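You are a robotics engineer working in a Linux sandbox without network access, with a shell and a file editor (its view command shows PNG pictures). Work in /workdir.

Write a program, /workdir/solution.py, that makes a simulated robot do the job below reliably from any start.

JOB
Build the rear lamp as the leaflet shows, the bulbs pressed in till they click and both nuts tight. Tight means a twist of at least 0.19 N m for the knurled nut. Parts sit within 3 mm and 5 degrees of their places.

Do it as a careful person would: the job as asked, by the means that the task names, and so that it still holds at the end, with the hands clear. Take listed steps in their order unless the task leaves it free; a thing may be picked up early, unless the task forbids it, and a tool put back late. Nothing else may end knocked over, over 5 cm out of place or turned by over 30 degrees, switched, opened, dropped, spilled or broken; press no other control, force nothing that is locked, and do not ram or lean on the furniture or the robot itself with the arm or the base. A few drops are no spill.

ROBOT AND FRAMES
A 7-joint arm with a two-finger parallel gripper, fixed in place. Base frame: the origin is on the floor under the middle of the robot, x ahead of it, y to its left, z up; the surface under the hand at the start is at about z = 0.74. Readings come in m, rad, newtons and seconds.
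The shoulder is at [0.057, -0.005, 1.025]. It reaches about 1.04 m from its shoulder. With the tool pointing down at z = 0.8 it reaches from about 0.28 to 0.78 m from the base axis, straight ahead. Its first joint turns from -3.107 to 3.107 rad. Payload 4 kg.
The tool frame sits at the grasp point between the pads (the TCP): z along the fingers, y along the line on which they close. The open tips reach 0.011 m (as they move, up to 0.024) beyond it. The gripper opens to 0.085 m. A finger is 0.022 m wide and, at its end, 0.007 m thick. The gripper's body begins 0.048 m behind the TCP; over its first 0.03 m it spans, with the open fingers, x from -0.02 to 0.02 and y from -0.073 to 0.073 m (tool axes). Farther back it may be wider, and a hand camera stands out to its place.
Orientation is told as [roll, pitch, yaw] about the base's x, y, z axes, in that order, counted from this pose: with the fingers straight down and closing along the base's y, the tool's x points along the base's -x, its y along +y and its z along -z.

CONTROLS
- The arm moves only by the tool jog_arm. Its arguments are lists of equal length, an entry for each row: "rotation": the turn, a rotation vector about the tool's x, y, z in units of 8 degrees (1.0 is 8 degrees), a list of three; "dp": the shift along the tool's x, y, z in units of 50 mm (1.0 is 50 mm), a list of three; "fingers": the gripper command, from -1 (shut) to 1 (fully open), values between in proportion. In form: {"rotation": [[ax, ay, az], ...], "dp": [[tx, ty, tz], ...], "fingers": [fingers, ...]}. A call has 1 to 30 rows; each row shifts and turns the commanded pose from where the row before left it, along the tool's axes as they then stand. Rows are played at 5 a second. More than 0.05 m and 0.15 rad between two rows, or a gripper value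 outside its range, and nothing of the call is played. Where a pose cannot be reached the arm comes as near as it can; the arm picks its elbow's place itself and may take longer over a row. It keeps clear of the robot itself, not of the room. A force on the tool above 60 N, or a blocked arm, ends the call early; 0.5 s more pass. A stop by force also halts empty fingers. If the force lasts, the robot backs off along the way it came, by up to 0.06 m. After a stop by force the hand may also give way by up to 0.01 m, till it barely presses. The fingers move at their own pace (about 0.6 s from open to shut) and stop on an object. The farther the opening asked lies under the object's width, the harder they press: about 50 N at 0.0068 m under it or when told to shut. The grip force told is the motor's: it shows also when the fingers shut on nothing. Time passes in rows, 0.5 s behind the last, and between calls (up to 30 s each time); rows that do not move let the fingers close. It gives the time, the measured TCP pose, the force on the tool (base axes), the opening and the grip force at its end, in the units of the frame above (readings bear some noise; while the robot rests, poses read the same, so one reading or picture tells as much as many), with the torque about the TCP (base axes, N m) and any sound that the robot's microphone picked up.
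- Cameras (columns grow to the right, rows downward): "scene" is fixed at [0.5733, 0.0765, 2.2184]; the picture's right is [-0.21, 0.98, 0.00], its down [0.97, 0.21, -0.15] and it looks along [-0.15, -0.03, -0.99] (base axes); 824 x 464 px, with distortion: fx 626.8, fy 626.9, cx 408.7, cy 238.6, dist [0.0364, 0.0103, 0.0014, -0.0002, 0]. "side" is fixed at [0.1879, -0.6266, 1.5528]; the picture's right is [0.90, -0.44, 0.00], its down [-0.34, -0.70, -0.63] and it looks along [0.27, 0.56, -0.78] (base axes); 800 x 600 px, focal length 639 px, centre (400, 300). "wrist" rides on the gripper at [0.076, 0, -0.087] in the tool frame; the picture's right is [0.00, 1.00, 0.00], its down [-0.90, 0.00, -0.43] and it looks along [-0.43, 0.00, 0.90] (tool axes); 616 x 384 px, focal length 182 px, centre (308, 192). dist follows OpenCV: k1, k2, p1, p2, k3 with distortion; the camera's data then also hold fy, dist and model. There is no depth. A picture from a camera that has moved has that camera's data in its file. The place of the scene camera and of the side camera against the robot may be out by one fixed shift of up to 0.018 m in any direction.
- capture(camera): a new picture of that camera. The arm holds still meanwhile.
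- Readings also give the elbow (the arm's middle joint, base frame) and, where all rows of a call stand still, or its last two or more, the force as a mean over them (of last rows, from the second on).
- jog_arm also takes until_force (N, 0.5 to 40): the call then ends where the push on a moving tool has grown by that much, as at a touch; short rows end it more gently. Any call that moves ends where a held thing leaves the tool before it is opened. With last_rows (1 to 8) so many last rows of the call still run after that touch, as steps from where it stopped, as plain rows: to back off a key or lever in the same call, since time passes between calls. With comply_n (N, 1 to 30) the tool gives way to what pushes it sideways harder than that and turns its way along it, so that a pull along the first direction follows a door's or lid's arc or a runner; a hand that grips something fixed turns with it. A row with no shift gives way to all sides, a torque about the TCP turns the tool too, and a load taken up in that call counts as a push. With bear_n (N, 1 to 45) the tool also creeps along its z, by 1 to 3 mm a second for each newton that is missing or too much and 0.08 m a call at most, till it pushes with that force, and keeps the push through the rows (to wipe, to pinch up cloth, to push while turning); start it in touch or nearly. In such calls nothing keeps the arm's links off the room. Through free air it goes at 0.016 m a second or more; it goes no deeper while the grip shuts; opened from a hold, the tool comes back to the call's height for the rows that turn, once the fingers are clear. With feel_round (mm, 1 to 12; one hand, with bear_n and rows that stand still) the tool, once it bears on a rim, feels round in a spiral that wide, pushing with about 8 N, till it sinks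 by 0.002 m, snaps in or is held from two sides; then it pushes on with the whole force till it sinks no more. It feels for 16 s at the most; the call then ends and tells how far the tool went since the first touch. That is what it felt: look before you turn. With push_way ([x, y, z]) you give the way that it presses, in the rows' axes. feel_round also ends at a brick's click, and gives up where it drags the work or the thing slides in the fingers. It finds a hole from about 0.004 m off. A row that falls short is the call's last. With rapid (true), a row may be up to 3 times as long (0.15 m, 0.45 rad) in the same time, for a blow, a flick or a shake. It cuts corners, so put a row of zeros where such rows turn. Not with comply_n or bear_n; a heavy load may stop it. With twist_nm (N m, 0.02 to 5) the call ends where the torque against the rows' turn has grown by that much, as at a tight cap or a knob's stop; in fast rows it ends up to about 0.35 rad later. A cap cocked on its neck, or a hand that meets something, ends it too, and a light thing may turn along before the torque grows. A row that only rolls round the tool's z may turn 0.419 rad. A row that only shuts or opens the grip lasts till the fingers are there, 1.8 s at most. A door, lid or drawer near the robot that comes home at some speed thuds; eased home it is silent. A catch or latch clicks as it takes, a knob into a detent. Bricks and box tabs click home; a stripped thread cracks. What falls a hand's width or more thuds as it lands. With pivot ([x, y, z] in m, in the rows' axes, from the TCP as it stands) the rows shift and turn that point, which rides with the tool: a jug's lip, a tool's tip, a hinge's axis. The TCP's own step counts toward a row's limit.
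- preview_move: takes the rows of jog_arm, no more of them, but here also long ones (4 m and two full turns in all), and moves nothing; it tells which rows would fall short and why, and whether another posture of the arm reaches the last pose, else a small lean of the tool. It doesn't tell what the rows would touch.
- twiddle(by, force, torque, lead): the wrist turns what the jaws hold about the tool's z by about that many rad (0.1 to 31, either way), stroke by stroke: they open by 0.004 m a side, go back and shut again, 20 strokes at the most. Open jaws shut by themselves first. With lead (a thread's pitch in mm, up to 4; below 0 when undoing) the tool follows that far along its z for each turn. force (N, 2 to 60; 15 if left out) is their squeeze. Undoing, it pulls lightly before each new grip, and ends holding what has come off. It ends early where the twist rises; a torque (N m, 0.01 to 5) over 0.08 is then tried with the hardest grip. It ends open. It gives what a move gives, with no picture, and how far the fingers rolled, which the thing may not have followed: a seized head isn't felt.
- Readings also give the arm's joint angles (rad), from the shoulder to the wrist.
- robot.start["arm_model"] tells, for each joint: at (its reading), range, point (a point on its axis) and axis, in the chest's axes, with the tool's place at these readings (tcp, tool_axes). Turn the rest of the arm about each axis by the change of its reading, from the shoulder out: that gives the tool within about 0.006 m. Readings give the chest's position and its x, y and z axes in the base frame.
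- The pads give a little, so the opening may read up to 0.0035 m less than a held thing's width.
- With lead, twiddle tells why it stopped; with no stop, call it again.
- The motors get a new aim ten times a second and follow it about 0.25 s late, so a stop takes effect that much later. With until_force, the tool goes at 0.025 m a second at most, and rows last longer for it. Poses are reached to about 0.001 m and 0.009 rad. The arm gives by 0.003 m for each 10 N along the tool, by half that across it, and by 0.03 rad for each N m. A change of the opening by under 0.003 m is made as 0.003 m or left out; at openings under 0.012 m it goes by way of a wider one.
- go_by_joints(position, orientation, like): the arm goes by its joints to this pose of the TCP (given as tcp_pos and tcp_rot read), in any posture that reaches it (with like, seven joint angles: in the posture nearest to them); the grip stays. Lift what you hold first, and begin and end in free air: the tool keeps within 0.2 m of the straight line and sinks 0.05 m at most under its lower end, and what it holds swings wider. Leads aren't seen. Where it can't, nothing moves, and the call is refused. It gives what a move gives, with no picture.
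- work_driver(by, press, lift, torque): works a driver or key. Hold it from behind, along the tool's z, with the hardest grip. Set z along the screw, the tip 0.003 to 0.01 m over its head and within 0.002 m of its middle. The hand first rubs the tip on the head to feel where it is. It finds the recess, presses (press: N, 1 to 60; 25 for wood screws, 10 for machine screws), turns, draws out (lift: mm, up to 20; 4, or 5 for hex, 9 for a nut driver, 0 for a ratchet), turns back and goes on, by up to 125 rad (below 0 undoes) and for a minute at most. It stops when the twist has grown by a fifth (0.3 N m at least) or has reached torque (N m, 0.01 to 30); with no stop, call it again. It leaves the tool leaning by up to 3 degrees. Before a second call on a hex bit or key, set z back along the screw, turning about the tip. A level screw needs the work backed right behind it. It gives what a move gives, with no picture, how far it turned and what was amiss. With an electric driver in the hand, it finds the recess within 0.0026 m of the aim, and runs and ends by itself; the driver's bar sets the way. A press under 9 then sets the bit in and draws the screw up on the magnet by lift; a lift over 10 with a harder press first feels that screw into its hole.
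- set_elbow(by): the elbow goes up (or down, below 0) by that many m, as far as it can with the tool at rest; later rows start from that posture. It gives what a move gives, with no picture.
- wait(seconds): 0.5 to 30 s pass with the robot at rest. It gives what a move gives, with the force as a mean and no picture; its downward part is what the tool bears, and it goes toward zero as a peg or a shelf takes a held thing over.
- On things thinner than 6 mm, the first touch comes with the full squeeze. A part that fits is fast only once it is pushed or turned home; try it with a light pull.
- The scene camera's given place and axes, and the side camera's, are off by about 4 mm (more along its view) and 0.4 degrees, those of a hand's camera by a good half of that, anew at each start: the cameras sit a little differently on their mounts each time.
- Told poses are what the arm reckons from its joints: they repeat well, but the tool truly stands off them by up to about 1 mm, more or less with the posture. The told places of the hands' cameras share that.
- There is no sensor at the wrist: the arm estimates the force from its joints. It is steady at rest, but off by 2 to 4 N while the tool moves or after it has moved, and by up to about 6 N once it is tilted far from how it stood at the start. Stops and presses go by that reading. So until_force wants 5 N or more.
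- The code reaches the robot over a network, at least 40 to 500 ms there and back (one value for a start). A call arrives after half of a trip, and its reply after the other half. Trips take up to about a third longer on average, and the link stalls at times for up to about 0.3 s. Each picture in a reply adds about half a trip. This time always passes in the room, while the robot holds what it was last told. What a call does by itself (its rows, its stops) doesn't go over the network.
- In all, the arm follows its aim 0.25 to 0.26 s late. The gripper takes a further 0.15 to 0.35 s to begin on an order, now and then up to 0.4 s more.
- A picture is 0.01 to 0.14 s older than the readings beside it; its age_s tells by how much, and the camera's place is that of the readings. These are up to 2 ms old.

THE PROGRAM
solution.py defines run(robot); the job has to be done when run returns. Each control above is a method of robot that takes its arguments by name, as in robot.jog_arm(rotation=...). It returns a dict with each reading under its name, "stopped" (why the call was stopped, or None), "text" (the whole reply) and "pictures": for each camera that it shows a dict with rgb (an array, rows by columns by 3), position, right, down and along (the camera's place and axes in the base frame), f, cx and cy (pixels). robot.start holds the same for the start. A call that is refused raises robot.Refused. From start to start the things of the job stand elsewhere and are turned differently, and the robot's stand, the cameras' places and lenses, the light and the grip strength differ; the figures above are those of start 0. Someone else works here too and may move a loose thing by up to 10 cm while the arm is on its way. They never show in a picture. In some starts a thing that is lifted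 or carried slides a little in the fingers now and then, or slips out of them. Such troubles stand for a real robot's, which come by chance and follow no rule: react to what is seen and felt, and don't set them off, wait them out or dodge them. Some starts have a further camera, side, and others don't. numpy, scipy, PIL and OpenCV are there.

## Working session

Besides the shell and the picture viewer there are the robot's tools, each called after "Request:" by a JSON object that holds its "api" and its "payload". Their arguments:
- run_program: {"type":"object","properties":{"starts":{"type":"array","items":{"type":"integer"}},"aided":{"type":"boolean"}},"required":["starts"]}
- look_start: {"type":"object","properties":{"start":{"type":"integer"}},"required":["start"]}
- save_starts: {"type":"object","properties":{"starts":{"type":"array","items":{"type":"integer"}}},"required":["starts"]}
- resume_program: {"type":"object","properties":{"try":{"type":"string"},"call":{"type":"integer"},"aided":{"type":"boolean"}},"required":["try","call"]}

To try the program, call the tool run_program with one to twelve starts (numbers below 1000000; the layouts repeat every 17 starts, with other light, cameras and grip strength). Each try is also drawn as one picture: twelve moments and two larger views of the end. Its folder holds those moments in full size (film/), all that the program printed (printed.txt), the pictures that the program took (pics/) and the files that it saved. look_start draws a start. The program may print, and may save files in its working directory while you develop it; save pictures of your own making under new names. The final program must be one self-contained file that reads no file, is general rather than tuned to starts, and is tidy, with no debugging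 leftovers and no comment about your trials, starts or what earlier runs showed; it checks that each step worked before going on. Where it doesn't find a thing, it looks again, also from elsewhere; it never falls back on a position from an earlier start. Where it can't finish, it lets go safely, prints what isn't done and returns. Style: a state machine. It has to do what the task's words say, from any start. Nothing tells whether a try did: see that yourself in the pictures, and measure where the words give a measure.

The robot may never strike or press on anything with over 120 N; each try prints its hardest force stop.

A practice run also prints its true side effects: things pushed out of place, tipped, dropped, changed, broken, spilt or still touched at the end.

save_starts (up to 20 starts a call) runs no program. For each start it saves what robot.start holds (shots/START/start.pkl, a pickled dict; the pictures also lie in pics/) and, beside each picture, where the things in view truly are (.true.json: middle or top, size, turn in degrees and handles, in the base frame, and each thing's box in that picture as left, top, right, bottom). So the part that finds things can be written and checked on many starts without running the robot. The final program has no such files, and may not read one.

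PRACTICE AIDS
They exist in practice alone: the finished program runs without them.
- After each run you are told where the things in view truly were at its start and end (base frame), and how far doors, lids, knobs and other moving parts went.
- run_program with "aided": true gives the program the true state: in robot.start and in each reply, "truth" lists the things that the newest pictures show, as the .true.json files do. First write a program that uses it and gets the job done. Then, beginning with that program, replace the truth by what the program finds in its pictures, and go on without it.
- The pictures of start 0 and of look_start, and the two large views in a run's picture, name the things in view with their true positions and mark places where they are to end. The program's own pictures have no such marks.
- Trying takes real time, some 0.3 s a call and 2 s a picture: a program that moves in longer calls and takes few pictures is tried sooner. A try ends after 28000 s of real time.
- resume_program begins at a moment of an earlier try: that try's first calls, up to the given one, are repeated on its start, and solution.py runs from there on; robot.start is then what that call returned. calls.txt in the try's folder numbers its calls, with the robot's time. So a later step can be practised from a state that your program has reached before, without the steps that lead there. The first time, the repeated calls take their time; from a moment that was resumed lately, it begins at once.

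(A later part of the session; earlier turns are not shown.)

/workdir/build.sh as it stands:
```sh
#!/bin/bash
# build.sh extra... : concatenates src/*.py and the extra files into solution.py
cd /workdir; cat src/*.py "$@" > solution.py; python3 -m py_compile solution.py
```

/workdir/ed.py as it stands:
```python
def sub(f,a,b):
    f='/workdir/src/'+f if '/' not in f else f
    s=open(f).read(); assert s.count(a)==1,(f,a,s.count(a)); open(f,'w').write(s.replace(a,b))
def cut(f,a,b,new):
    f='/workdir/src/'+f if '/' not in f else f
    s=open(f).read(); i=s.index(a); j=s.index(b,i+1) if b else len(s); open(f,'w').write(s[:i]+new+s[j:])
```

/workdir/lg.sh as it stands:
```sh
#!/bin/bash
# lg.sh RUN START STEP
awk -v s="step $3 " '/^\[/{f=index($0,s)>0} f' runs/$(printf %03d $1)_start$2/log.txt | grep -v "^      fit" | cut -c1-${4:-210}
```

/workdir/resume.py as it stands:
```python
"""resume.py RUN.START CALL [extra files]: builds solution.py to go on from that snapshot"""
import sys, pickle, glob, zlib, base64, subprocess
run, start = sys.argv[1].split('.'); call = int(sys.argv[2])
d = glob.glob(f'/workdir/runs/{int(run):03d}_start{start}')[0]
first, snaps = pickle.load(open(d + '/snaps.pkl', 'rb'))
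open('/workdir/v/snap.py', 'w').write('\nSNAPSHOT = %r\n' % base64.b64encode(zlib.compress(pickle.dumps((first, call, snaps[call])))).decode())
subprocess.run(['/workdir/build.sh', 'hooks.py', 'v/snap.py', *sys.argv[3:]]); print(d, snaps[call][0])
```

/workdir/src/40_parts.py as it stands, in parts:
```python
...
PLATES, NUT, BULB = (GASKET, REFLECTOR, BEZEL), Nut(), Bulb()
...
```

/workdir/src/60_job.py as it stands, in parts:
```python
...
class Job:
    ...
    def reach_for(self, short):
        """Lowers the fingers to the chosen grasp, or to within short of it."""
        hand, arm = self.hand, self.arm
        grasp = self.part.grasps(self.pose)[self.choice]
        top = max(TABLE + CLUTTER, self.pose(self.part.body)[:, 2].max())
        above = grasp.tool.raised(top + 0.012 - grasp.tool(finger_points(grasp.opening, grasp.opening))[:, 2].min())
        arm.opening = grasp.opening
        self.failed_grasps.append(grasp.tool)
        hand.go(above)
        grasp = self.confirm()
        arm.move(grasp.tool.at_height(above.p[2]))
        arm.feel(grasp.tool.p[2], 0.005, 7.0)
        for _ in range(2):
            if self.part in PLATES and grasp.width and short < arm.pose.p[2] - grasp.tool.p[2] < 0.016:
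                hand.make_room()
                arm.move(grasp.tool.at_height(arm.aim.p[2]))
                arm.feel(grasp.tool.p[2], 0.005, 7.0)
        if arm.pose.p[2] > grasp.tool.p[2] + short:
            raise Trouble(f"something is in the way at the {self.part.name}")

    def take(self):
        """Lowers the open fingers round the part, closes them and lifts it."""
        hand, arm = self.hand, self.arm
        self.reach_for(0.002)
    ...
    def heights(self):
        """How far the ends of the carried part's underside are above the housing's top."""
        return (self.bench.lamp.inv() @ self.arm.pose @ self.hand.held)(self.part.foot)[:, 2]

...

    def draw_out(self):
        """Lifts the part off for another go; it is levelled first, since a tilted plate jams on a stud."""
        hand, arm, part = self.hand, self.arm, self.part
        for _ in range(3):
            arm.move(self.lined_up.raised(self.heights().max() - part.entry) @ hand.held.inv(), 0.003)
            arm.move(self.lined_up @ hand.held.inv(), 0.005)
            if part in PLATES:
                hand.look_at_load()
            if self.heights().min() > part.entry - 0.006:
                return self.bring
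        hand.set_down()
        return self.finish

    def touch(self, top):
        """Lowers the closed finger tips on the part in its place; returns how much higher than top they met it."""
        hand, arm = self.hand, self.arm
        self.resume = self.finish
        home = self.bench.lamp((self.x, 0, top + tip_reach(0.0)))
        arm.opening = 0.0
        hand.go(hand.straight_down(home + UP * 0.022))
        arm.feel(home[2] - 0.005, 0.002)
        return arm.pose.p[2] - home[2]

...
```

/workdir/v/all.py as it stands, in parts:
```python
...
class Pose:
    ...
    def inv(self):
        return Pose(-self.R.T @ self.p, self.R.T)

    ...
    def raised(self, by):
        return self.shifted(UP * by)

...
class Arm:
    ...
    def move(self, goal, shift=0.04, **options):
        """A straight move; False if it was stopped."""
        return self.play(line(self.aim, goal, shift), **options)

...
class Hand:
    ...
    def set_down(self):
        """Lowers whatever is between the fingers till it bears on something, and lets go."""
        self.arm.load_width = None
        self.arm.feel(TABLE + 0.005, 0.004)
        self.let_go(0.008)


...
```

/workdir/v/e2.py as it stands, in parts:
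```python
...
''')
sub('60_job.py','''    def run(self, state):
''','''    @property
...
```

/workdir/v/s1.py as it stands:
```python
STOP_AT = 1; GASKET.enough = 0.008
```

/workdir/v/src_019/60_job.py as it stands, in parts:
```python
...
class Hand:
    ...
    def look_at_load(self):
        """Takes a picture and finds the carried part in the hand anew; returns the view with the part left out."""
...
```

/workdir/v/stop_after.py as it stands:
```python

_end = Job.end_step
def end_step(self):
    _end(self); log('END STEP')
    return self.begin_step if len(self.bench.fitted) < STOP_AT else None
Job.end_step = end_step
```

```bash
cd /workdir; ./lg.sh 43 1012 0 200;  python resume.py 37.1011 406
```

```text
[insert] step 0 call 80 shot 0 t=147 p=[ 0.49  -0.086  0.832] q=[ 0.2  0.7  0.8  1.8 -0.8  1.1 -0.6]
      height 39.2 (enough 8.0) low 38.6
      #82 jog_arm t=153 p=[0.4901, -0.0854, 0.7984] F=[0.5, 2.3, 0.1] T=[-0.04, 0.17, -0.15] w=0.0579/45 stop='touch' heard=None 
      held [-29.1  -0.   25.7] now [-1.   0.3 -2.4] 2.6 SLID TRUE [-2.3  0.4 -1.2] 2
      height 13.5 (enough 8.0) low 2.5
[draw_out] step 0 call 84 shot 1 t=154 p=[ 0.491 -0.086  0.799] q=[ 0.2  0.8  0.8  1.8 -0.9  1.  -0.5]
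      height 13.5 (enough 8.0) low 2.5
      held [-29.1  -0.   25.7] now [0.4 0.3 3.3] 8.2 SLID TRUE [-1.2  1.3  5.2] 8
      height 50.6 (enough 8.0) low 14.8
      height 50.6 (enough 8.0) low 14.8
      held [-29.1  -0.   25.7] now [3.  0.2 9.7] 8.7 SLID TRUE [ 1.1  1.  11.1] 9
      height 51.9 (enough 8.0) low 14.1
      height 51.9 (enough 8.0) low 14.1
      held [-29.1  -0.   25.7] now None None  TRUE [ 4.5  0.2 16.6] 9
      height 41.9 (enough 8.0) low 38.4
[bring] step 0 call 96 shot 4 t=166 p=[ 0.491 -0.089  0.834] q=[-0.1  0.8  0.7  1.7 -0.9  1.3 -0.4]
      #97 jog_arm t=168 p=[0.4214, -0.0908, 0.8546] F=[0.2, -0.1, -0.4] T=[0.05, 0.08, 0.05] w=0.0000/34 stop='stopped in row 5: the held thing left the tool; the commanded pose is now the measured on
      slip on path [([-39, 0, 81], -1.58), ([-40, 24, 81], -1.58), ([-40, 47, 82], -1.58), ([-39, 70, 82], -1.58), ([-39, 70, 82], -1.58)] rows 5 at [-0.0394  0.0688  0.0826] -1.58
>> trouble: the part left the fingers
[recover] step 0 call 98 shot 4 t=170 p=[ 0.421 -0.091  0.854] q=[-0.1  0.7  0.7  1.9 -0.8  1.2 -0.3]
[check] step 0 call 99 shot 4 t=171 p=[ 0.421 -0.091  0.905] q=[-0.   0.6  0.8  1.9 -0.7  1.3 -0.4]
>> trouble: the gasket is not in its place
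[recover] step 0 call 108 shot 7 t=182 p=[ 0.422 -0.134  0.866] q=[ 0.   0.5  0.5  2.  -0.3  0.8  0.6]
[find] step 0 call 109 shot 7 t=183 p=[ 0.422 -0.134  0.915] q=[ 0.1  0.4  0.6  1.9 -0.3  0.9  0.5]
      fallen near [ 0.4214 -0.0909  0.8545] -> [ 0.4235 -0.0296  0.7701] [-0.3703  0.0936  0.9242] [([0.423, -0.028, 0.77], 22)] cpu 8.4
      fallen near [ 0.4242 -0.0298  0.7682] -> [ 0.4232 -0.0296  0.77  ] [-0.367   0.0905  0.9258] [([0.423, -0.028, 0.77], 22)] cpu 8.2
    found gasket [ 0.4232 -0.0296  0.77  ] tilt 0.39 [([0.423, -0.028, 0.77], 22)] cpu 17.9
[plan] step 0 call 121 shot 11 t=204 p=[ 0.397 -0.118  0.875] q=[ 0.1  0.6  0.6  1.8 -0.2  1.1  0.5]
    grasp 220 cost 3.13 risk 1.11 ease 0.79 pitch 0.47 w 0.058/0.074 rest None plates 0 cpu 1.0
[take] step 0 call 121 shot 11 t=204 p=[ 0.397 -0.118  0.875] q=[ 0.1  0.6  0.6  1.8 -0.2  1.1  0.5]
[bring] step 0 call 130 shot 13 t=227 p=[0.437 0.001 0.817] q=[0.8 0.6 0.6 2.1 0.3 0.5 0.3]
      held [-26.9   0.   27.1] now [ 0.9  0.1 -0.6] 0.5 SLID TRUE [-1.5  0.1  1. ] 1
      held [-26.9   0.   27.1] now [ 0.2  0.  -0. ] 0.4  TRUE [-0.9  1.1  1.3] 0
    lined up [  -1.8    0.6   39.6 -126.8    0.3   39.5]
[insert] step 0 call 142 shot 15 t=243 p=[ 0.49  -0.089  0.826] q=[-0.1  0.8  0.7  1.7 -0.9  1.3 -0.4]
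      height 39.7 (enough 8.0) low 39.5
      #143 jog_arm t=245 p=[0.4902, -0.0883, 0.8234] F=[0.0, 3.0, 3.0] T=[-0.55, 0.0, 0.24] w=0.0579/44 stop='touch' heard=None 
      held [-26.9   0.   27.1] now [ 0.2 -0.   0. ] 0.0  TRUE [-1.3  0.3  1.4] 0
      height 36.7 (enough 8.0) low 36.6
[draw_out] step 0 call 145 shot 16 t=246 p=[ 0.49  -0.088  0.823] q=[-0.1  0.8  0.7  1.7 -0.9  1.2 -0.4]
      height 36.7 (enough 8.0) low 36.6
      held [-26.9   0.   27.1] now [ 0.2 -0.  -0.2] 0.1  TRUE [-1.4  0.6  0.6] 0
      height 39.7 (enough 8.0) low 39.3
[bring] step 0 call 149 shot 17 t=249 p=[ 0.489 -0.089  0.826] q=[-0.1  0.8  0.7  1.7 -0.9  1.2 -0.4]
      held [-26.9   0.   27.1] now [ 1.   0.  -0.6] 0.3  TRUE [-0.6  0.6  1. ] 0
      held [-26.9   0.   27.1] now [ 0.2  0.  -0.1] 0.4  TRUE [-0.7  1.   0.3] 0
    lined up [  -0.4    0.5   38.9 -125.4    0.1   38.5]
[insert] step 0 call 160 shot 19 t=260 p=[ 0.49  -0.088  0.826] q=[-0.1  0.8  0.7  1.7 -0.9  1.2 -0.4]
      height 39.3 (enough 8.0) low 38.5
      #162 jog_arm t=265 p=[0.4894, -0.0873, 0.7947] F=[-0.2, 3.0, 2.1] T=[-0.01, 0.08, 0.19] w=0.0579/44 stop='touch' heard=None 
      held [-26.9   0.   27.1] now [ 0.4  0.1 -0.4] 0.4  TRUE [-1.3  0.4  0.8] 1
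      height 9.0 (enough 8.0) low 7.7
[draw_out] step 0 call 164 shot 20 t=266 p=[ 0.489 -0.087  0.795] q=[-0.1  0.9  0.6  1.7 -0.9  1.2 -0.4]
      height 9.0 (enough 8.0) low 7.7
      held [-26.9   0.   27.1] now [ 0.1 -0.  -0. ] 0.2  TRUE [-1.6  0.4  1.1] 0
      height 38.6 (enough 8.0) low 38.2
[bring] step 0 call 168 shot 21 t=270 p=[ 0.49  -0.088  0.825] q=[-0.1  0.8  0.7  1.7 -0.9  1.2 -0.4]
      held [-26.9   0.   27.1] now [ 1.   0.  -0.7] 0.4  TRUE [-0.8  0.7  1.3] 0
      held [-26.9   0.   27.1] now [ 0.1  0.  -0.1] 0.3  TRUE [-0.7  0.5  1.3] 0
    lined up [  -1.3    0.1   39.5 -126.3    0.    39.1]
[insert] step 0 call 179 shot 23 t=281 p=[ 0.49  -0.089  0.826] q=[-0.1  0.8  0.6  1.7 -0.9  1.2 -0.4]
      height 40.0 (enough 8.0) low 39.1
      #180 jog_arm t=283 p=[0.4901, -0.0885, 0.823] F=[-0.4, 1.9, 0.7] T=[-0.15, 0.16, 0.16] w=0.0579/45 stop='touch' heard=None 
      held [-26.9   0.   27.1] now [ 0.2  0.  -0. ] 0.1  TRUE [-1.3  0.6  1.4] 0
      height 36.4 (enough 8.0) low 36.2
[draw_out] step 0 call 182 shot 24 t=284 p=[ 0.49  -0.088  0.823] q=[-0.1  0.8  0.6  1.7 -0.9  1.2 -0.4]
      height 36.4 (enough 8.0) low 36.2
      held [-26.9   0.   27.1] now [ 0.2 -0.  -0.1] 0.2  TRUE [-1.6  0.9  0.9] 0
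      height 39.8 (enough 8.0) low 38.9
[bring] step 0 call 186 shot 25 t=286 p=[ 0.49  -0.089  0.826] q=[-0.1  0.8  0.6  1.7 -0.9  1.2 -0.4]
      held [-26.9   0.   27.1] now [ 0.9 -0.  -0.7] 0.6  TRUE [-1.3  0.   0.7] 0
      held [-26.9   0.   27.1] now [ 0.4  0.  -0.6] 0.3  TRUE [-1.3  0.6  0.9] 0
    lined up [  -0.5   -0.4   38.5 -125.5   -0.8   39. ]
[insert] step 0 call 197 shot 27 t=297 p=[ 0.491 -0.088  0.825] q=[-0.1  0.8  0.6  1.7 -0.9  1.2 -0.5]
      height 39.0 (enough 8.0) low 38.0
      #199 jog_arm t=302 p=[0.4902, -0.087, 0.7948] F=[0.7, 2.9, 3.7] T=[-0.28, 0.4, 0.28] w=0.0579/45 stop='touch' heard=None 
      held [-26.9   0.   27.1] now [ 0.2  0.1 -0.3] 0.6  TRUE [-0.9  0.8  1.4] 0
      height 9.1 (enough 8.0) low 7.5
[draw_out] step 0 call 201 shot 28 t=303 p=[ 0.491 -0.087  0.795] q=[-0.1  0.8  0.6  1.7 -0.9  1.2 -0.4]
      height 9.1 (enough 8.0) low 7.5
      held [-26.9   0.   27.1] now [0.4 0.  0.3] 1.5 SLID TRUE [-0.7  0.4  1.7] 2
      height 38.9 (enough 8.0) low 32.2
      height 38.9 (enough 8.0) low 32.2
      held [-26.9   0.   27.1] now [0.4 0.1 0.3] 0.2  TRUE [-1.3  0.8  1.7] 0
      height 39.0 (enough 8.0) low 38.4
[bring] step 0 call 209 shot 30 t=310 p=[ 0.491 -0.089  0.825] q=[-0.1  0.8  0.6  1.7 -0.9  1.2 -0.5]
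      held [-26.9   0.   27.1] now [ 1.2  0.  -0.2] 0.2 SLID TRUE [-1.2  0.2  1. ] 0
      held [-26.9   0.   27.1] now [0.3 0.  0.3] 0.2  TRUE [-0.5  1.   1.7] 0
    lined up [  -0.5    1.3   38.7 -125.5    1.3   38.4]
[insert] step 0 call 220 shot 32 t=321 p=[ 0.489 -0.088  0.825] q=[-0.1  0.8  0.6  1.7 -0.9  1.2 -0.4]
      height 38.9 (enough 8.0) low 38.4
      #221 jog_arm t=323 p=[0.4891, -0.0883, 0.8232] F=[0.9, 2.9, 0.2] T=[-0.36, 0.28, 0.36] w=0.0579/45 stop='touch' heard=None 
      held [-26.9   0.   27.1] now [0.4 0.1 0.4] 0.3  TRUE [-1.   0.4  1.7] 0
      height 36.6 (enough 8.0) low 36.5
[draw_out] step 0 call 223 shot 33 t=324 p=[ 0.489 -0.088  0.823] q=[-0.1  0.8  0.6  1.7 -0.9  1.2 -0.4]
      height 36.6 (enough 8.0) low 36.5
      held [-26.9   0.   27.1] now [0.4 0.  0.3] 0.3  TRUE [-0.9  0.2  1.3] 0
      height 39.0 (enough 8.0) low 38.5
[bring] step 0 call 227 shot 34 t=326 p=[ 0.489 -0.088  0.825] q=[-0.1  0.8  0.6  1.7 -0.9  1.2 -0.4]
      held [-26.9   0.   27.1] now [ 1.2  0.  -0.3] 0.2  TRUE [-1.   0.6  1.8] 0
      held [-26.9   0.   27.1] now [0.5 0.1 0.2] 0.1  TRUE [-0.8  0.3  1.7] 0
    lined up [   1.1    0.    38.2 -123.9    0.4   38.4]
[insert] step 0 call 238 shot 36 t=338 p=[ 0.49  -0.086  0.825] q=[-0.1  0.8  0.6  1.7 -0.9  1.2 -0.5]
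      height 38.4 (enough 8.0) low 38.0
      #240 jog_arm t=343 p=[0.4895, -0.087, 0.7948] F=[1.1, 2.8, 3.6] T=[-0.52, 0.17, 0.16] w=0.0579/44 stop='touch' heard=None 
      held [-26.9   0.   27.1] now [0.6 0.1 0.1] 0.2  TRUE [-1.2  0.4  1.1] 0
      height 8.8 (enough 8.0) low 7.8
[draw_out] step 0 call 242 shot 37 t=344 p=[ 0.49  -0.087  0.795] q=[-0.1  0.8  0.6  1.7 -0.9  1.2 -0.4]
      height 8.8 (enough 8.0) low 7.8
      held [-26.9   0.   27.1] now [0.5 0.1 0.1] 0.4  TRUE [-1.   0.5  1.1] 0
      height 38.0 (enough 8.0) low 37.2
[bring] step 0 call 246 shot 38 t=348 p=[ 0.49  -0.085  0.824] q=[-0.1  0.8  0.6  1.7 -0.8  1.2 -0.5]
      held [-26.9   0.   27.1] now [ 1.2  0.  -0.2] 0.3  TRUE [-1.2  0.2  1.8] 0
      held [-26.9   0.   27.1] now [0.3 0.  0.3] 0.3  TRUE [-1.2  0.4  1.5] 0
    lined up [  -1.9    0.6   39.3 -126.9    0.4   38.6]
[insert] step 0 call 257 shot 40 t=359 p=[ 0.49  -0.09   0.826] q=[-0.1  0.8  0.6  1.7 -0.8  1.2 -0.4]
      height 40.1 (enough 8.0) low 38.6
      #258 jog_arm t=361 p=[0.4902, -0.0898, 0.8232] F=[0.2, 0.5, 0.5] T=[-0.17, 0.09, 0.03] w=0.0579/45 stop='touch' heard=None 
      held [-26.9   0.   27.1] now [0.4 0.1 0.3] 0.1  TRUE [-0.6  0.5  1.5] 0
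      height 36.8 (enough 8.0) low 36.6
[draw_out] step 0 call 260 shot 41 t=362 p=[ 0.49  -0.09   0.823] q=[-0.1  0.8  0.6  1.7 -0.8  1.2 -0.4]
      height 36.8 (enough 8.0) low 36.6
      held [-26.9   0.   27.1] now [0.4 0.  0.2] 0.2  TRUE [-1.   0.5  1.5] 0
      height 39.1 (enough 8.0) low 38.6
[bring] step 0 call 264 shot 42 t=364 p=[ 0.489 -0.09   0.825] q=[-0.1  0.8  0.6  1.7 -0.8  1.2 -0.5]
      held [-26.9   0.   27.1] now [ 1.2  0.1 -0.2] 0.3  TRUE [-0.6  0.1  1.6] 0
      held [-26.9   0.   27.1] now [0.3 0.  0.3] 0.2  TRUE [-0.9  0.1  1.6] 0
    lined up [  -1.    -0.4   38.9 -126.    -0.6   38.7]
[insert] step 0 call 274 shot 44 t=374 p=[ 0.491 -0.089  0.825] q=[-0.1  0.8  0.6  1.7 -0.8  1.2 -0.5]
      height 39.1 (enough 8.0) low 38.7
      #275 jog_arm t=376 p=[0.4914, -0.0884, 0.8233] F=[1.0, 2.5, 1.3] T=[-0.24, 0.16, 0.18] w=0.0579/45 stop='touch' heard=None 
      held [-26.9   0.   27.1] now [0.4 0.1 0.3] 0.1  TRUE [-1.1  0.6  1.6] 0
      height 36.8 (enough 8.0) low 36.8
[draw_out] step 0 call 277 shot 45 t=377 p=[ 0.492 -0.088  0.823] q=[-0.1  0.8  0.6  1.7 -0.8  1.2 -0.5]
      height 36.8 (enough 8.0) low 36.8
      held [-26.9   0.   27.1] now [0.3 0.  0.3] 0.1  TRUE [-0.7 -0.   1.2] 0
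      height 39.1 (enough 8.0) low 38.4
[bring] step 0 call 281 shot 46 t=380 p=[ 0.49  -0.089  0.825] q=[-0.1  0.8  0.6  1.7 -0.8  1.2 -0.5]
      held [-26.9   0.   27.1] now [ 1.1  0.  -0.2] 0.3  TRUE [-0.6  0.6  1.2] 0
      held [-26.9   0.   27.1] now [0.4 0.  0.2] 0.3  TRUE [-0.9  0.4  1.5] 0
    lined up [  -0.3    0.7   39.5 -125.3    0.8   39.4]
[insert] step 0 call 292 shot 48 t=391 p=[ 0.49  -0.088  0.826] q=[-0.1  0.8  0.6  1.7 -0.8  1.2 -0.5]
      height 39.6 (enough 8.0) low 39.4
      #294 jog_arm t=396 p=[0.4893, -0.0873, 0.7948] F=[0.1, 1.4, 2.4] T=[-0.29, 0.18, 0.27] w=0.0579/44 stop='touch' heard=None 
      held [-26.9   0.   27.1] now [0.3 0.  0.3] 0.1  TRUE [-1.1  0.6  1.2] 0
      height 8.4 (enough 8.0) low 8.2
[draw_out] step 0 call 296 shot 49 t=398 p=[ 0.489 -0.087  0.795] q=[-0.1  0.8  0.6  1.7 -0.9  1.2 -0.4]
      height 8.4 (enough 8.0) low 8.2
      held [-26.9   0.   27.1] now [0.4 0.  0.4] 0.3  TRUE [-0.5  0.   1.8] 0
      height 39.7 (enough 8.0) low 38.4
[bring] step 0 call 300 shot 50 t=402 p=[ 0.49  -0.088  0.826] q=[-0.1  0.8  0.6  1.7 -0.8  1.2 -0.5]
      held [-26.9   0.   27.1] now [ 1.2  0.  -0.2] 0.3  TRUE [-0.8  0.   1.7] 0
      held [-26.9   0.   27.1] now [0.4 0.1 0.4] 0.5 SLID TRUE [-1.3  0.4  1.4] 0
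    lined up [  -1.    -1.2   39.  -126.    -1.2   39.4]
[insert] step 0 call 311 shot 52 t=413 p=[ 0.491 -0.089  0.826] q=[-0.1  0.8  0.6  1.7 -0.8  1.2 -0.5]
      height 39.4 (enough 8.0) low 38.5
      #312 jog_arm t=415 p=[0.4913, -0.0883, 0.8231] F=[-0.5, 2.9, 1.9] T=[-0.32, -0.13, 0.07] w=0.0579/45 stop='touch' heard=None 
      held [-26.9   0.   27.1] now [0.5 0.1 0.4] 0.2  TRUE [-1.   0.6  1.6] 0
      height 36.6 (enough 8.0) low 36.6
[draw_out] step 0 call 314 shot 53 t=416 p=[ 0.491 -0.088  0.823] q=[-0.1  0.8  0.6  1.7 -0.8  1.2 -0.5]
      height 36.6 (enough 8.0) low 36.6
      held [-26.9   0.   27.1] now [0.4 0.  0.4] 0.3  TRUE [-0.9  0.5  1.5] 1
      height 39.0 (enough 8.0) low 38.4
[bring] step 0 call 318 shot 54 t=418 p=[ 0.491 -0.088  0.825] q=[-0.1  0.8  0.6  1.7 -0.8  1.2 -0.5]
      held [-26.9   0.   27.1] now [ 1.2  0.  -0.2] 0.5  TRUE [-1.   0.1  1.6] 0
      held [-26.9   0.   27.1] now [0.4 0.  0.4] 0.4  TRUE [-0.3  0.7  1.6] 0
    lined up [  -0.3    2.4   38.8 -125.3    1.8   38.7]
[insert] step 0 call 329 shot 56 t=429 p=[ 0.488 -0.088  0.825] q=[-0.1  0.8  0.6  1.7 -0.8  1.2 -0.5]
      height 38.9 (enough 8.0) low 38.7
      #330 jog_arm t=431 p=[0.4888, -0.0875, 0.8228] F=[0.6, 1.3, -0.2] T=[-0.02, 0.09, 0.34] w=0.0579/45 stop='touch' heard=None 
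      held [-26.9   0.   27.1] now [0.4 0.1 0.4] 0.2  TRUE [-0.8  0.3  1.3] 0
      height 36.7 (enough 8.0) low 36.5
[draw_out] step 0 call 332 shot 57 t=432 p=[ 0.488 -0.088  0.823] q=[-0.1  0.8  0.6  1.7 -0.8  1.2 -0.5]
      height 36.7 (enough 8.0) low 36.5
      held [-26.9   0.   27.1] now [0.4 0.  0.4] 0.2  TRUE [-0.5  0.3  1.1] 0
      height 38.6 (enough 8.0) low 38.2
[bring] step 0 call 336 shot 58 t=435 p=[ 0.487 -0.089  0.825] q=[-0.1  0.8  0.6  1.7 -0.8  1.2 -0.5]
      held [-26.9   0.   27.1] now [ 1.2  0.1 -0.2] 0.5  TRUE [-0.5  0.6  1.4] 0
      held [-26.9   0.   27.1] now [0.4 0.  0.4] 0.4  TRUE [-0.6  1.   1.2] 0
    lined up [   1.3   -0.2   39.1 -123.7   -0.2   39.2]
[insert] step 0 call 347 shot 60 t=446 p=[ 0.49  -0.086  0.826] q=[-0.1  0.8  0.6  1.7 -0.8  1.2 -0.5]
      height 39.2 (enough 8.0) low 38.9
      #349 jog_arm t=451 p=[0.4905, -0.0858, 0.7948] F=[-1.1, 1.4, 2.0] T=[-0.14, 0.04, 0.06] w=0.0579/44 stop='touch' heard=None 
      held [-26.9   0.   27.1] now [0.6 0.1 0.1] 0.5  TRUE [-0.8  1.   1. ] 0
      height 8.6 (enough 8.0) low 8.2
[draw_out] step 0 call 351 shot 61 t=452 p=[ 0.49  -0.086  0.795] q=[-0.1  0.8  0.6  1.7 -0.9  1.2 -0.4]
      height 8.6 (enough 8.0) low 8.2
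      held [-26.9   0.   27.1] now [0.5 0.1 0.4] 0.3  TRUE [-1.3  0.5  1.4] 0
      height 39.7 (enough 8.0) low 39.0
[bring] step 0 call 355 shot 62 t=456 p=[ 0.49  -0.087  0.826] q=[-0.1  0.8  0.6  1.7 -0.8  1.2 -0.5]
      held [-26.9   0.   27.1] now [ 1.2  0.  -0.2] 0.4  TRUE [-0.9  0.8  1. ] 0
      held [-26.9   0.   27.1] now [0.4 0.  0.4] 0.2  TRUE [-0.   0.8  1.7] 0
    lined up [  -2.9    0.3   39.4 -127.9    0.3   38.7]
[insert] step 0 call 366 shot 64 t=467 p=[ 0.49  -0.091  0.826] q=[-0.1  0.8  0.6  1.7 -0.8  1.2 -0.5]
      height 40.2 (enough 8.0) low 38.7
      #367 jog_arm t=469 p=[0.4896, -0.0898, 0.823] F=[-0.5, 1.0, 0.8] T=[-0.15, 0.05, 0.24] w=0.0579/44 stop='touch' heard=None 
      held [-26.9   0.   27.1] now [0.4 0.  0.3] 0.2  TRUE [-1.3  1.   1.7] 0
      height 37.0 (enough 8.0) low 36.4
[draw_out] step 0 call 369 shot 65 t=470 p=[ 0.49  -0.09   0.823] q=[-0.1  0.8  0.6  1.7 -0.8  1.2 -0.5]
      height 37.0 (enough 8.0) low 36.4
      held [-26.9   0.   27.1] now [0.4 0.  0.4] 0.2  TRUE [-1.   1.1  2. ] 0
      height 39.5 (enough 8.0) low 38.8
[bring] step 0 call 373 shot 66 t=473 p=[ 0.49  -0.092  0.826] q=[-0.1  0.8  0.6  1.7 -0.8  1.2 -0.5]
>> trouble: the gasket does not go on from this hold
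[recover] step 0 call 373 shot 66 t=473 p=[ 0.49  -0.092  0.826] q=[-0.1  0.8  0.6  1.7 -0.8  1.2 -0.5]
[lay_down] step 0 call 373 shot 66 t=473 p=[ 0.49  -0.092  0.826] q=[-0.1  0.8  0.6  1.7 -0.8  1.2 -0.5]
      #376 jog_arm t=482 p=[0.4375, 0.001, 0.8091] F=[1.1, 0.5, -2.9] T=[-0.11, 0.16, -0.06] w=0.0579/44 stop='touch' heard=None 
[find] step 0 call 378 shot 66 t=484 p=[0.437 0.001 0.87 ] q=[0.7 0.5 0.4 2.  0.4 0.7 0.3]
      fallen near [ 0.4234 -0.0296  0.7683] -> [ 0.4222 -0.0296  0.7698] [-0.3648  0.0917  0.9266] [([0.422, -0.028, 0.77], 21)] cpu 8.1
    found gasket [ 0.4222 -0.0296  0.7698] tilt 0.39 [([0.422, -0.028, 0.77], 21)] cpu 8.7
[plan] step 0 call 385 shot 68 t=494 p=[ 0.396 -0.117  0.875] q=[ 0.   0.6  0.5  1.8 -0.2  1.1  0.4]
    grasp 220 cost 3.13 risk 1.12 ease 0.80 pitch 0.46 w 0.058/0.074 rest None plates 0 cpu 1.0
[take] step 0 call 385 shot 68 t=494 p=[ 0.396 -0.117  0.875] q=[ 0.   0.6  0.5  1.8 -0.2  1.1  0.4]
[bring] step 0 call 398 shot 70 t=520 p=[0.436 0.002 0.817] q=[0.7 0.6 0.5 2.1 0.4 0.6 0.2]
      held [-26.3  -0.   27.2] now [0.5 0.1 0.1] 0.4  TRUE [-0.8  0.7  1.4] 1
      held [-26.3  -0.   27.2] now [0.3 0.1 0.1] 0.1  TRUE [-1.3  0.4  1.3] 0
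    lined up [  -0.9    0.5   38.8 -125.9    0.9   39.2]
[insert] step 0 call 410 shot 72 t=537 p=[ 0.49  -0.088  0.826] q=[-0.1  0.8  0.6  1.7 -0.8  1.2 -0.5]
      height 39.2 (enough 8.0) low 38.4
      #411 jog_arm t=539 p=[0.49, -0.0876, 0.8236] F=[0.5, 1.1, 1.6] T=[-0.29, 0.13, 0.18] w=0.0579/45 stop='touch' heard=None 
      held [-26.3  -0.   27.2] now [0.3 0.1 0.1] 0.3  TRUE [-1.2  0.8  1.2] 0
      height 36.6 (enough 8.0) low 36.5
[draw_out] step 0 call 413 shot 73 t=540 p=[ 0.49  -0.088  0.824] q=[-0.1  0.8  0.6  1.7 -0.8  1.2 -0.5]
      height 36.6 (enough 8.0) low 36.5
      held [-26.3  -0.   27.2] now [0.2 0.1 0. ] 0.3  TRUE [-1.1  0.7  0.9] 0
      height 39.1 (enough 8.0) low 37.8
[bring] step 0 call 417 shot 74 t=542 p=[ 0.489 -0.088  0.826] q=[-0.1  0.8  0.6  1.7 -0.8  1.2 -0.5]
      held [-26.3  -0.   27.2] now [0.4 0.1 0. ] 0.1  TRUE [-0.7  0.2  1.5] 0
      held [-26.3  -0.   27.2] now [0.3 0.1 0. ] 0.1  TRUE [-1.   0.1  0.9] 0
    lined up [   0.5   -0.1   39.7 -124.5   -0.2   39.8]
[insert] step 0 call 428 shot 76 t=553 p=[ 0.49  -0.086  0.827] q=[-0.1  0.8  0.6  1.7 -0.8  1.2 -0.5]
      height 39.8 (enough 8.0) low 39.6
      #430 jog_arm t=559 p=[0.4899, -0.0866, 0.7948] F=[-1.4, 1.6, 2.4] T=[-0.26, 0.12, 0.14] w=0.0579/44 stop='touch' heard=None 
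      held [-26.3  -0.   27.2] now [-0.1  0.2  0. ] 0.1  TRUE [-0.9  0.6  1. ] 0
      height 8.1 (enough 8.0) low 7.5
[draw_out] step 0 call 432 shot 77 t=560 p=[ 0.49  -0.086  0.795] q=[-0.1  0.8  0.6  1.7 -0.9  1.1 -0.4]
      height 8.1 (enough 8.0) low 7.5
      held [-26.3  -0.   27.2] now [0.3 0.1 0.1] 0.2  TRUE [-0.4  0.8  1.6] 0
      height 39.6 (enough 8.0) low 38.8
[bring] step 0 call 436 shot 78 t=564 p=[ 0.491 -0.087  0.826] q=[-0.1  0.8  0.6  1.7 -0.8  1.2 -0.5]
      held [-26.3  -0.   27.2] now [0.4 0.1 0.1] 0.3  TRUE [-0.5  0.7  1.1] 0
      held [-26.3  -0.   27.2] now [0.3 0.1 0.1] 0.1  TRUE [-0.8  0.5  1.1] 0
    lined up [  -1.7    0.8   39.  -126.7    0.5   39. ]
[insert] step 0 call 447 shot 80 t=575 p=[ 0.489 -0.089  0.826] q=[-0.1  0.8  0.6  1.7 -0.8  1.2 -0.5]
      height 39.0 (enough 8.0) low 39.0
      #448 jog_arm t=576 p=[0.4896, -0.0889, 0.8235] F=[1.9, 2.0, 3.3] T=[-0.34, 0.5, 0.52] w=0.0579/44 stop='touch' heard=None 
      held [-26.3  -0.   27.2] now [0.3 0.1 0.1] 0.1  TRUE [-1.2  0.9  1.6] 0
      height 36.7 (enough 8.0) low 36.5
[draw_out] step 0 call 450 shot 81 t=577 p=[ 0.49  -0.089  0.824] q=[-0.1  0.8  0.6  1.7 -0.8  1.2 -0.5]
      height 36.7 (enough 8.0) low 36.5
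      held [-26.3  -0.   27.2] now [0.3 0.1 0.1] 0.2  TRUE [-1.2  0.7  1.3] 0
      height 38.7 (enough 8.0) low 38.5
[bring] step 0 call 454 shot 82 t=580 p=[ 0.49  -0.089  0.826] q=[-0.1  0.8  0.6  1.7 -0.8  1.2 -0.5]
      held [-26.3  -0.   27.2] now [0.4 0.  0. ] 0.0  TRUE [-0.8  0.2  0.4] 0
      held [-26.3  -0.   27.2] now [0.3 0.1 0.1] 0.0  TRUE [-1.   0.5  1.1] 0
    lined up [  -0.2    0.    38.8 -125.2   -0.2   39. ]
[insert] step 0 call 465 shot 84 t=591 p=[ 0.49  -0.087  0.826] q=[-0.1  0.8  0.6  1.7 -0.8  1.2 -0.5]
      height 39.0 (enough 8.0) low 38.7
      #467 jog_arm t=596 p=[0.4904, -0.0866, 0.7946] F=[0.2, 1.5, 2.3] T=[0.16, 0.09, -0.01] w=0.0579/44 stop='touch' heard=None 
      held [-26.3  -0.   27.2] now [ 0.2  0.1 -0.1] 0.2  TRUE [-1.2  0.8  1.3] 0
      height 7.8 (enough 8.0) low 7.7
[check] step 0 call 471 shot 85 t=600 p=[ 0.49  -0.087  0.855] q=[-0.1  0.7  0.6  1.7 -0.8  1.2 -0.5]
    seen gasket [-0.8  0.   0.3] 0.001 end_step
    true [[0.8, 0.4, 2.1, 0]]
END STEP
/workdir/runs/037_start1011 check
```

Request:
{"api": "resume_program", "payload": {"try": "037_start1011", "call": 406, "aided": true}}

```text
start 1011: the program ran to its end; ended at 1524 s after 543 calls; force stops 0; side effects: ws lens red on the floor; picture: runs/044_start1011/film.png
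truly, at the start (base frame, m): lamp gasket middle [0.512, 0.571, 0.756], turned 2.0 degrees; lamp reflector middle [0.53, 0.67, 0.762], turned 0.0 degrees; amber lens middle [0.602, 0.016, 0.756], turned -5.0 degrees; red lens middle [0.672, 0.299, 0.756], turned -134.0 degrees; white lens middle [0.446, 0.157, 0.756], turned 82.0 degrees; lamp bezel middle [0.52, 0.801, 0.755], turned 1.0 degrees; lamp bulb middle [0.762, -0.073, 0.749], turned 29.0 degrees; lamp bulb middle [0.617, -0.167, 0.749], turned 94.0 degrees; lamp bulb middle [0.446, 0.325, 0.749], turned -15.0 degrees; knurled nut middle [0.399, 0.424, 0.748], turned 30.0 degrees; knurled nut middle [0.66, 0.069, 0.748], turned -87.0 degrees
truly, at the end (base frame, m): lamp gasket middle [0.54, 0.349, 0.774], turned 90.0 degrees; lamp reflector middle [0.54, 0.35, 0.784], turned 90.0 degrees; amber lens middle [0.717, 0.598, 0.756], turned 5.0 degrees; white lens middle [0.539, 0.287, 0.802], turned 80.0 degrees; lamp bezel middle [0.52, 0.801, 0.755], turned 1.0 degrees; lamp bulb middle [0.54, 0.35, 0.791], turned 160.0 degrees; lamp bulb middle [0.54, 0.412, 0.791], turned 176.0 degrees; knurled nut middle [0.399, 0.424, 0.748], turned 30.0 degrees; knurled nut middle [0.66, 0.069, 0.748], turned -87.0 degrees
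!the red lens is not in its place@7/417; !the red lens is not in sight@7/549; !the red lens is not in sight@7/681; !the red lens is not in sight@7/812; !the red lens is not in sight@7/946; not done: fit the red lens, fit the bezel, fit the nut, fit @7/949
```

```bash
cd /workdir; grep -v "^      fit" runs/044_start1011/log.txt | cut -c1-200 | head -70; tail -5 runs/044_start1011/log.txt
```

```text
[check] step 7 call 406 shot 0 t=702 p=[0.54  0.288 0.875] q=[ 0.6  0.7  0.1  1.3 -0.1  1.1  1.1]
    seen white lens [0.1 0.7 2.3] 0.006 end_step
    true [[-63.2, 0.7, 30.1, 0]]
[check] step 7 call 408 shot 1 t=703 p=[0.539 0.288 0.874] q=[ 0.6  0.7  0.1  1.3 -0.1  1.1  1.1]
>> trouble: the red lens is not in its place
[recover] step 7 call 417 shot 4 t=715 p=[0.545 0.244 0.88 ] q=[ 0.7  0.7  0.4  1.4 -0.3  1.1  0.4]
[find] step 7 call 418 shot 4 t=716 p=[0.545 0.243 0.931] q=[ 0.7  0.7  0.4  1.3 -0.3  1.2  0.4]
      fallen near [0.5396 0.3502 0.7719] -> None None [([-0.603, 0.36, 0.025], 97)] cpu 0.7
      fallen near [0.4092 0.7501 0.7719] -> None None [] cpu 0.7
      fallen near [0.4094 0.5501 0.7719] -> None None [([-0.603, 0.36, 0.025], 97)] cpu 0.7
      fallen near [0.4096 0.3501 0.7719] -> None None [([-0.603, 0.36, 0.025], 97)] cpu 0.7
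      fallen near [0.4098 0.1501 0.7719] -> None None [] cpu 0.7
      fallen near [ 0.41   -0.0499  0.7719] -> None None [] cpu 0.7
      fallen near [ 0.4103 -0.2499  0.7719] -> None None [] cpu 0.8
      fallen near [ 0.6603 -0.2496  0.7719] -> None None [] cpu 0.8
      fallen near [ 0.66   -0.0496  0.7719] -> None None [] cpu 0.8
      fallen near [0.6598 0.1504 0.7719] -> None None [] cpu 0.8
      fallen near [0.6596 0.3504 0.7719] -> None None [] cpu 0.8
      fallen near [0.6594 0.5504 0.7719] -> None None [] cpu 0.8
      fallen near [0.6592 0.7504 0.7719] -> None None [] cpu 0.8
      fallen near [0.5391 0.8502 0.7719] -> None None [] cpu 0.8
      fallen near [0.5393 0.6502 0.7719] -> None None [] cpu 0.9
      fallen near [0.5395 0.4502 0.7719] -> None None [] cpu 0.9
      fallen near [0.5397 0.2502 0.7719] -> None None [] cpu 0.8
      fallen near [0.5399 0.0502 0.7719] -> None None [] cpu 0.9
      fallen near [ 0.5402 -0.1498  0.7719] -> None None [] cpu 0.8
>> trouble: the red lens is not in sight
[recover] step 7 call 549 shot 50 t=914 p=[ 0.462 -0.218  0.864] q=[-0.   0.6  0.7  1.8 -0.5  0.9  0.7]
[find] step 7 call 550 shot 50 t=917 p=[ 0.461 -0.218  0.913] q=[ 0.   0.6  0.8  1.7 -0.5  1.1  0.6]
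      fallen near [0.5396 0.3502 0.7719] -> None None [] cpu 0.8
      fallen near [0.4092 0.7501 0.7719] -> None None [] cpu 0.8
      fallen near [0.4094 0.5501 0.7719] -> None None [([-0.603, 0.36, 0.025], 97)] cpu 0.8
      fallen near [0.4096 0.3501 0.7719] -> None None [([-0.603, 0.36, 0.025], 97)] cpu 0.7
      fallen near [0.4098 0.1501 0.7719] -> None None [] cpu 0.8
      fallen near [ 0.41   -0.0499  0.7719] -> None None [] cpu 0.7
      fallen near [ 0.4103 -0.2499  0.7719] -> None None [] cpu 0.7
      fallen near [ 0.6603 -0.2496  0.7719] -> None None [] cpu 0.7
      fallen near [ 0.66   -0.0496  0.7719] -> None None [] cpu 0.8
      fallen near [0.6598 0.1504 0.7719] -> None None [] cpu 0.8
      fallen near [0.6596 0.3504 0.7719] -> None None [] cpu 0.9
      fallen near [0.6594 0.5504 0.7719] -> None None [] cpu 0.8
      fallen near [0.6592 0.7504 0.7719] -> None None [] cpu 0.8
      fallen near [0.5391 0.8502 0.7719] -> None None [] cpu 0.8
      fallen near [0.5393 0.6502 0.7719] -> None None [] cpu 0.8
      fallen near [0.5395 0.4502 0.7719] -> None None [] cpu 0.8
      fallen near [0.5397 0.2502 0.7719] -> None None [] cpu 0.8
      fallen near [0.5399 0.0502 0.7719] -> None None [] cpu 0.8
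      fallen near [ 0.5402 -0.1498  0.7719] -> None None [] cpu 0.8
>> trouble: the red lens is not in sight
[recover] step 7 call 681 shot 96 t=1116 p=[ 0.461 -0.219  0.863] q=[ 0.   0.7  0.8  1.8 -0.6  1.   0.7]
[find] step 7 call 682 shot 96 t=1119 p=[ 0.461 -0.22   0.913] q=[ 0.1  0.6  0.9  1.7 -0.5  1.1  0.7]
      fallen near [0.5396 0.3502 0.7719] -> None None [] cpu 0.8
      fallen near [0.4092 0.7501 0.7719] -> None None [] cpu 0.8
      fallen near [0.4094 0.5501 0.7719] -> None None [([-0.603, 0.36, 0.025], 97)] cpu 0.8
      fallen near [0.4096 0.3501 0.7719] -> None None [([-0.603, 0.36, 0.025], 97)] cpu 0.8
      fallen near [0.4098 0.1501 0.7719] -> None None [] cpu 0.7
      fallen near [ 0.41   -0.0499  0.7719] -> None None [] cpu 0.8
      fallen near [ 0.4103 -0.2499  0.7719] -> None None [] cpu 0.7
      fallen near [ 0.6603 -0.2496  0.7719] -> None None [] cpu 0.7
      fallen near [ 0.66   -0.0496  0.7719] -> None None [] cpu 0.7
      fallen near [0.6598 0.1504 0.7719] -> None None [] cpu 0.7
      fallen near [0.6596 0.3504 0.7719] -> None None [] cpu 0.8
      fallen near [0.6594 0.5504 0.7719] -> None None [] cpu 0.8
      fallen near [0.6592 0.7504 0.7719] -> None None [] cpu 0.8
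      fallen near [0.5391 0.8502 0.7719] -> None None [] cpu 0.8
      fallen near [0.5393 0.6502 0.7719] -> None None [] cpu 0.8
      fallen near [0.5395 0.4502 0.7719] -> None None [] cpu 0.7
      fallen near [0.5397 0.2502 0.7719] -> None None [] cpu 0.8
      fallen near [0.5399 0.0502 0.7719] -> None None [] cpu 0.7
      fallen near [ 0.5402 -0.1498  0.7719] -> None None [] cpu 0.8
>> trouble: the red lens is not in sight
[give_up] step 7 call 946 shot 188 t=1518 p=[ 0.46  -0.219  0.864] q=[ 0.1  0.7  1.   1.8 -0.7  1.   0.8]
[withdraw] step 7 call 947 shot 188 t=1521 p=[ 0.46  -0.219  0.914] q=[ 0.1  0.6  1.   1.7 -0.6  1.1  0.8]
[report] step 7 call 949 shot 188 t=1524 p=[ 0.46  -0.218  1.12 ] q=[ 0.2  0.5  1.2  1.2 -0.4  1.7  0.6]
>> not done: fit the red lens, fit the bezel, fit the nut, fit the nut, tighten the nuts
```

```bash
cd /workdir; python - <<'E'
from ed import *
cut('60_job.py','    def draw_out(self):','    def touch(self, top):','''    def draw_out(self):
        """Levels the part and lifts it off for another go; a plate that stays jammed on a stud is set down again instead."""
        hand, arm, part = self.hand, self.arm, self.part
        for least in (part.entry - 0.015, part.entry - 0.006):
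            arm.move(self.lined_up.raised(self.heights().max() - part.entry) @ hand.held.inv(), 0.003)
            arm.move(self.lined_up @ hand.held.inv(), 0.005)
            if part in PLATES:
                hand.look_at_load()
            if self.heights().min() > part.entry - 0.006:
                return self.bring
            if self.heights().min() < least:
                break
        hand.set_down()
        return self.finish

''')
sub('60_job.py','''        for least in (part.entry - 0.015, part.entry - 0.006):
            arm.move(self.lined_up.raised(self.heights().max() - part.entry) @ hand.held.inv(), 0.003)
            arm.move(self.lined_up @ hand.held.inv(), 0.005)
            if part in PLATES:
                hand.look_at_load()
            if self.heights().min() > part.entry - 0.006:
                return self.bring
            if self.heights().min() < least:
                break
''','''        for _ in range(2):
            arm.move(self.lined_up.raised(self.heights().max() - part.entry) @ hand.held.inv(), 0.003)
            arm.move(self.lined_up @ hand.held.inv(), 0.005)
            if part in PLATES:
                hand.look_at_load()
            lag = part.entry - self.heights().min()
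            if lag < 0.006:
                return self.bring
            if lag > 0.015:
                break
''')
E
echo "STOP_AT = 1; GASKET.enough = 0.011" > v/s1.py; python resume.py 37.1012 80 v/stop_after.py v/s1.py
```

```text
/workdir/runs/037_start1012 insert
```

Request:
{"api": "resume_program", "payload": {"try": "037_start1012", "call": 80, "aided": true}}

```text
start 1012: the program ran to its end; ended at 179 s after 27 calls; force stops 0; side effects: none; picture: runs/045_start1012/film.png
truly, at the start (base frame, m): lamp gasket middle [0.565, 0.164, 0.755], turned -13.0 degrees; lamp reflector middle [0.48, 0.27, 0.762], turned 0.0 degrees; amber lens middle [0.556, -0.438, 0.756], turned 45.0 degrees; red lens middle [0.573, -0.256, 0.756], turned 145.0 degrees; white lens middle [0.406, -0.466, 0.756], turned 104.0 degrees; lamp bezel middle [0.498, 0.367, 0.757], turned 8.0 degrees; lamp bulb middle [0.353, -0.174, 0.749], turned -24.0 degrees; lamp bulb middle [0.6, -0.104, 0.749], turned -2.0 degrees; lamp bulb middle [0.4, -0.151, 0.749], turned -3.0 degrees; knurled nut middle [0.393, -0.226, 0.748], turned -42.0 degrees; knurled nut middle [0.36, -0.305, 0.748], turned 138.0 degrees
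truly, at the end (base frame, m): lamp gasket middle [0.49, -0.049, 0.774], turned -90.0 degrees; lamp reflector middle [0.48, 0.27, 0.762], turned 0.0 degrees; amber lens middle [0.556, -0.438, 0.756], turned 45.0 degrees; white lens middle [0.406, -0.466, 0.756], turned 104.0 degrees; lamp bezel middle [0.498, 0.367, 0.757], turned 8.0 degrees; lamp bulb middle [0.353, -0.174, 0.749], turned -24.0 degrees; lamp bulb middle [0.6, -0.104, 0.749], turned -2.0 degrees; lamp bulb middle [0.4, -0.151, 0.749], turned -3.0 degrees; knurled nut middle [0.393, -0.226, 0.748], turned -42.0 degrees; knurled nut middle [0.36, -0.305, 0.748], turned 138.0 degrees; leaflet middle [0.833, -0.139, 0.873], turned -85.0 degrees
slid@0
```

```bash
cd /workdir; ./lg.sh 45 1012 0 170 | head -50; rm -rf v/src_045; cp -r src v/src_045; ./build.sh hooks.py
```

```text
[insert] step 0 call 80 shot 0 t=147 p=[ 0.49  -0.086  0.832] q=[ 0.2  0.7  0.8  1.8 -0.8  1.1 -0.6]
      height 39.2 (enough 11.0) low 38.6
      #82 jog_arm t=153 p=[0.4901, -0.0854, 0.7984] F=[0.5, 2.3, 0.1] T=[-0.04, 0.17, -0.15] w=0.0579/45 stop='touch' heard=None 
      held [-29.1  -0.   25.7] now [-1.   0.4 -2.4] 2.5 SLID TRUE [-2.3  0.4 -1.2] 2
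      height 13.4 (enough 11.0) low 2.5
[draw_out] step 0 call 84 shot 1 t=154 p=[ 0.491 -0.086  0.799] q=[ 0.2  0.8  0.8  1.8 -0.9  1.  -0.5]
      height 13.4 (enough 11.0) low 2.5
      held [-29.1  -0.   25.7] now [-1.3  0.3 -2. ] 0.3  TRUE [-2.3  0.3 -0.9] 0
      height 39.5 (enough 11.0) low 38.6
[bring] step 0 call 88 shot 2 t=158 p=[ 0.49  -0.086  0.832] q=[ 0.2  0.7  0.8  1.8 -0.8  1.  -0.6]
      held [-29.1  -0.   25.7] now [-0.8  0.3 -1.9] 0.3  TRUE [-2.1  0.3 -1.3] 1
      held [-29.1  -0.   25.7] now [-1.2  0.3 -2. ] 0.1  TRUE [-2.3  0.7 -1.2] 1
    lined up [   1.1    0.2   38.9 -123.9   -0.1   38.7]
[insert] step 0 call 99 shot 4 t=169 p=[ 0.49  -0.084  0.832] q=[ 0.2  0.7  0.8  1.8 -0.8  1.  -0.6]
      height 39.0 (enough 11.0) low 38.7
      #101 jog_arm t=174 p=[0.4901, -0.0834, 0.7938] F=[-1.0, 0.8, 0.7] T=[0.13, 0.19, 0.1] w=0.0579/45 stop='touch' heard=None 
      held [-29.1  -0.   25.7] now [-0.7  0.4 -2.5] 0.3  TRUE [-2.6  0.7 -0.7] 0
      height 2.5 (enough 11.0) low 1.1
[check] step 0 call 105 shot 5 t=178 p=[ 0.489 -0.083  0.854] q=[ 0.2  0.7  0.8  1.8 -0.7  1.1 -0.7]
    seen gasket [1.2 0.4 1. ] 0.003 end_step
    true [[2.8, 0.4, 2.1, 0]]
END STEP
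```

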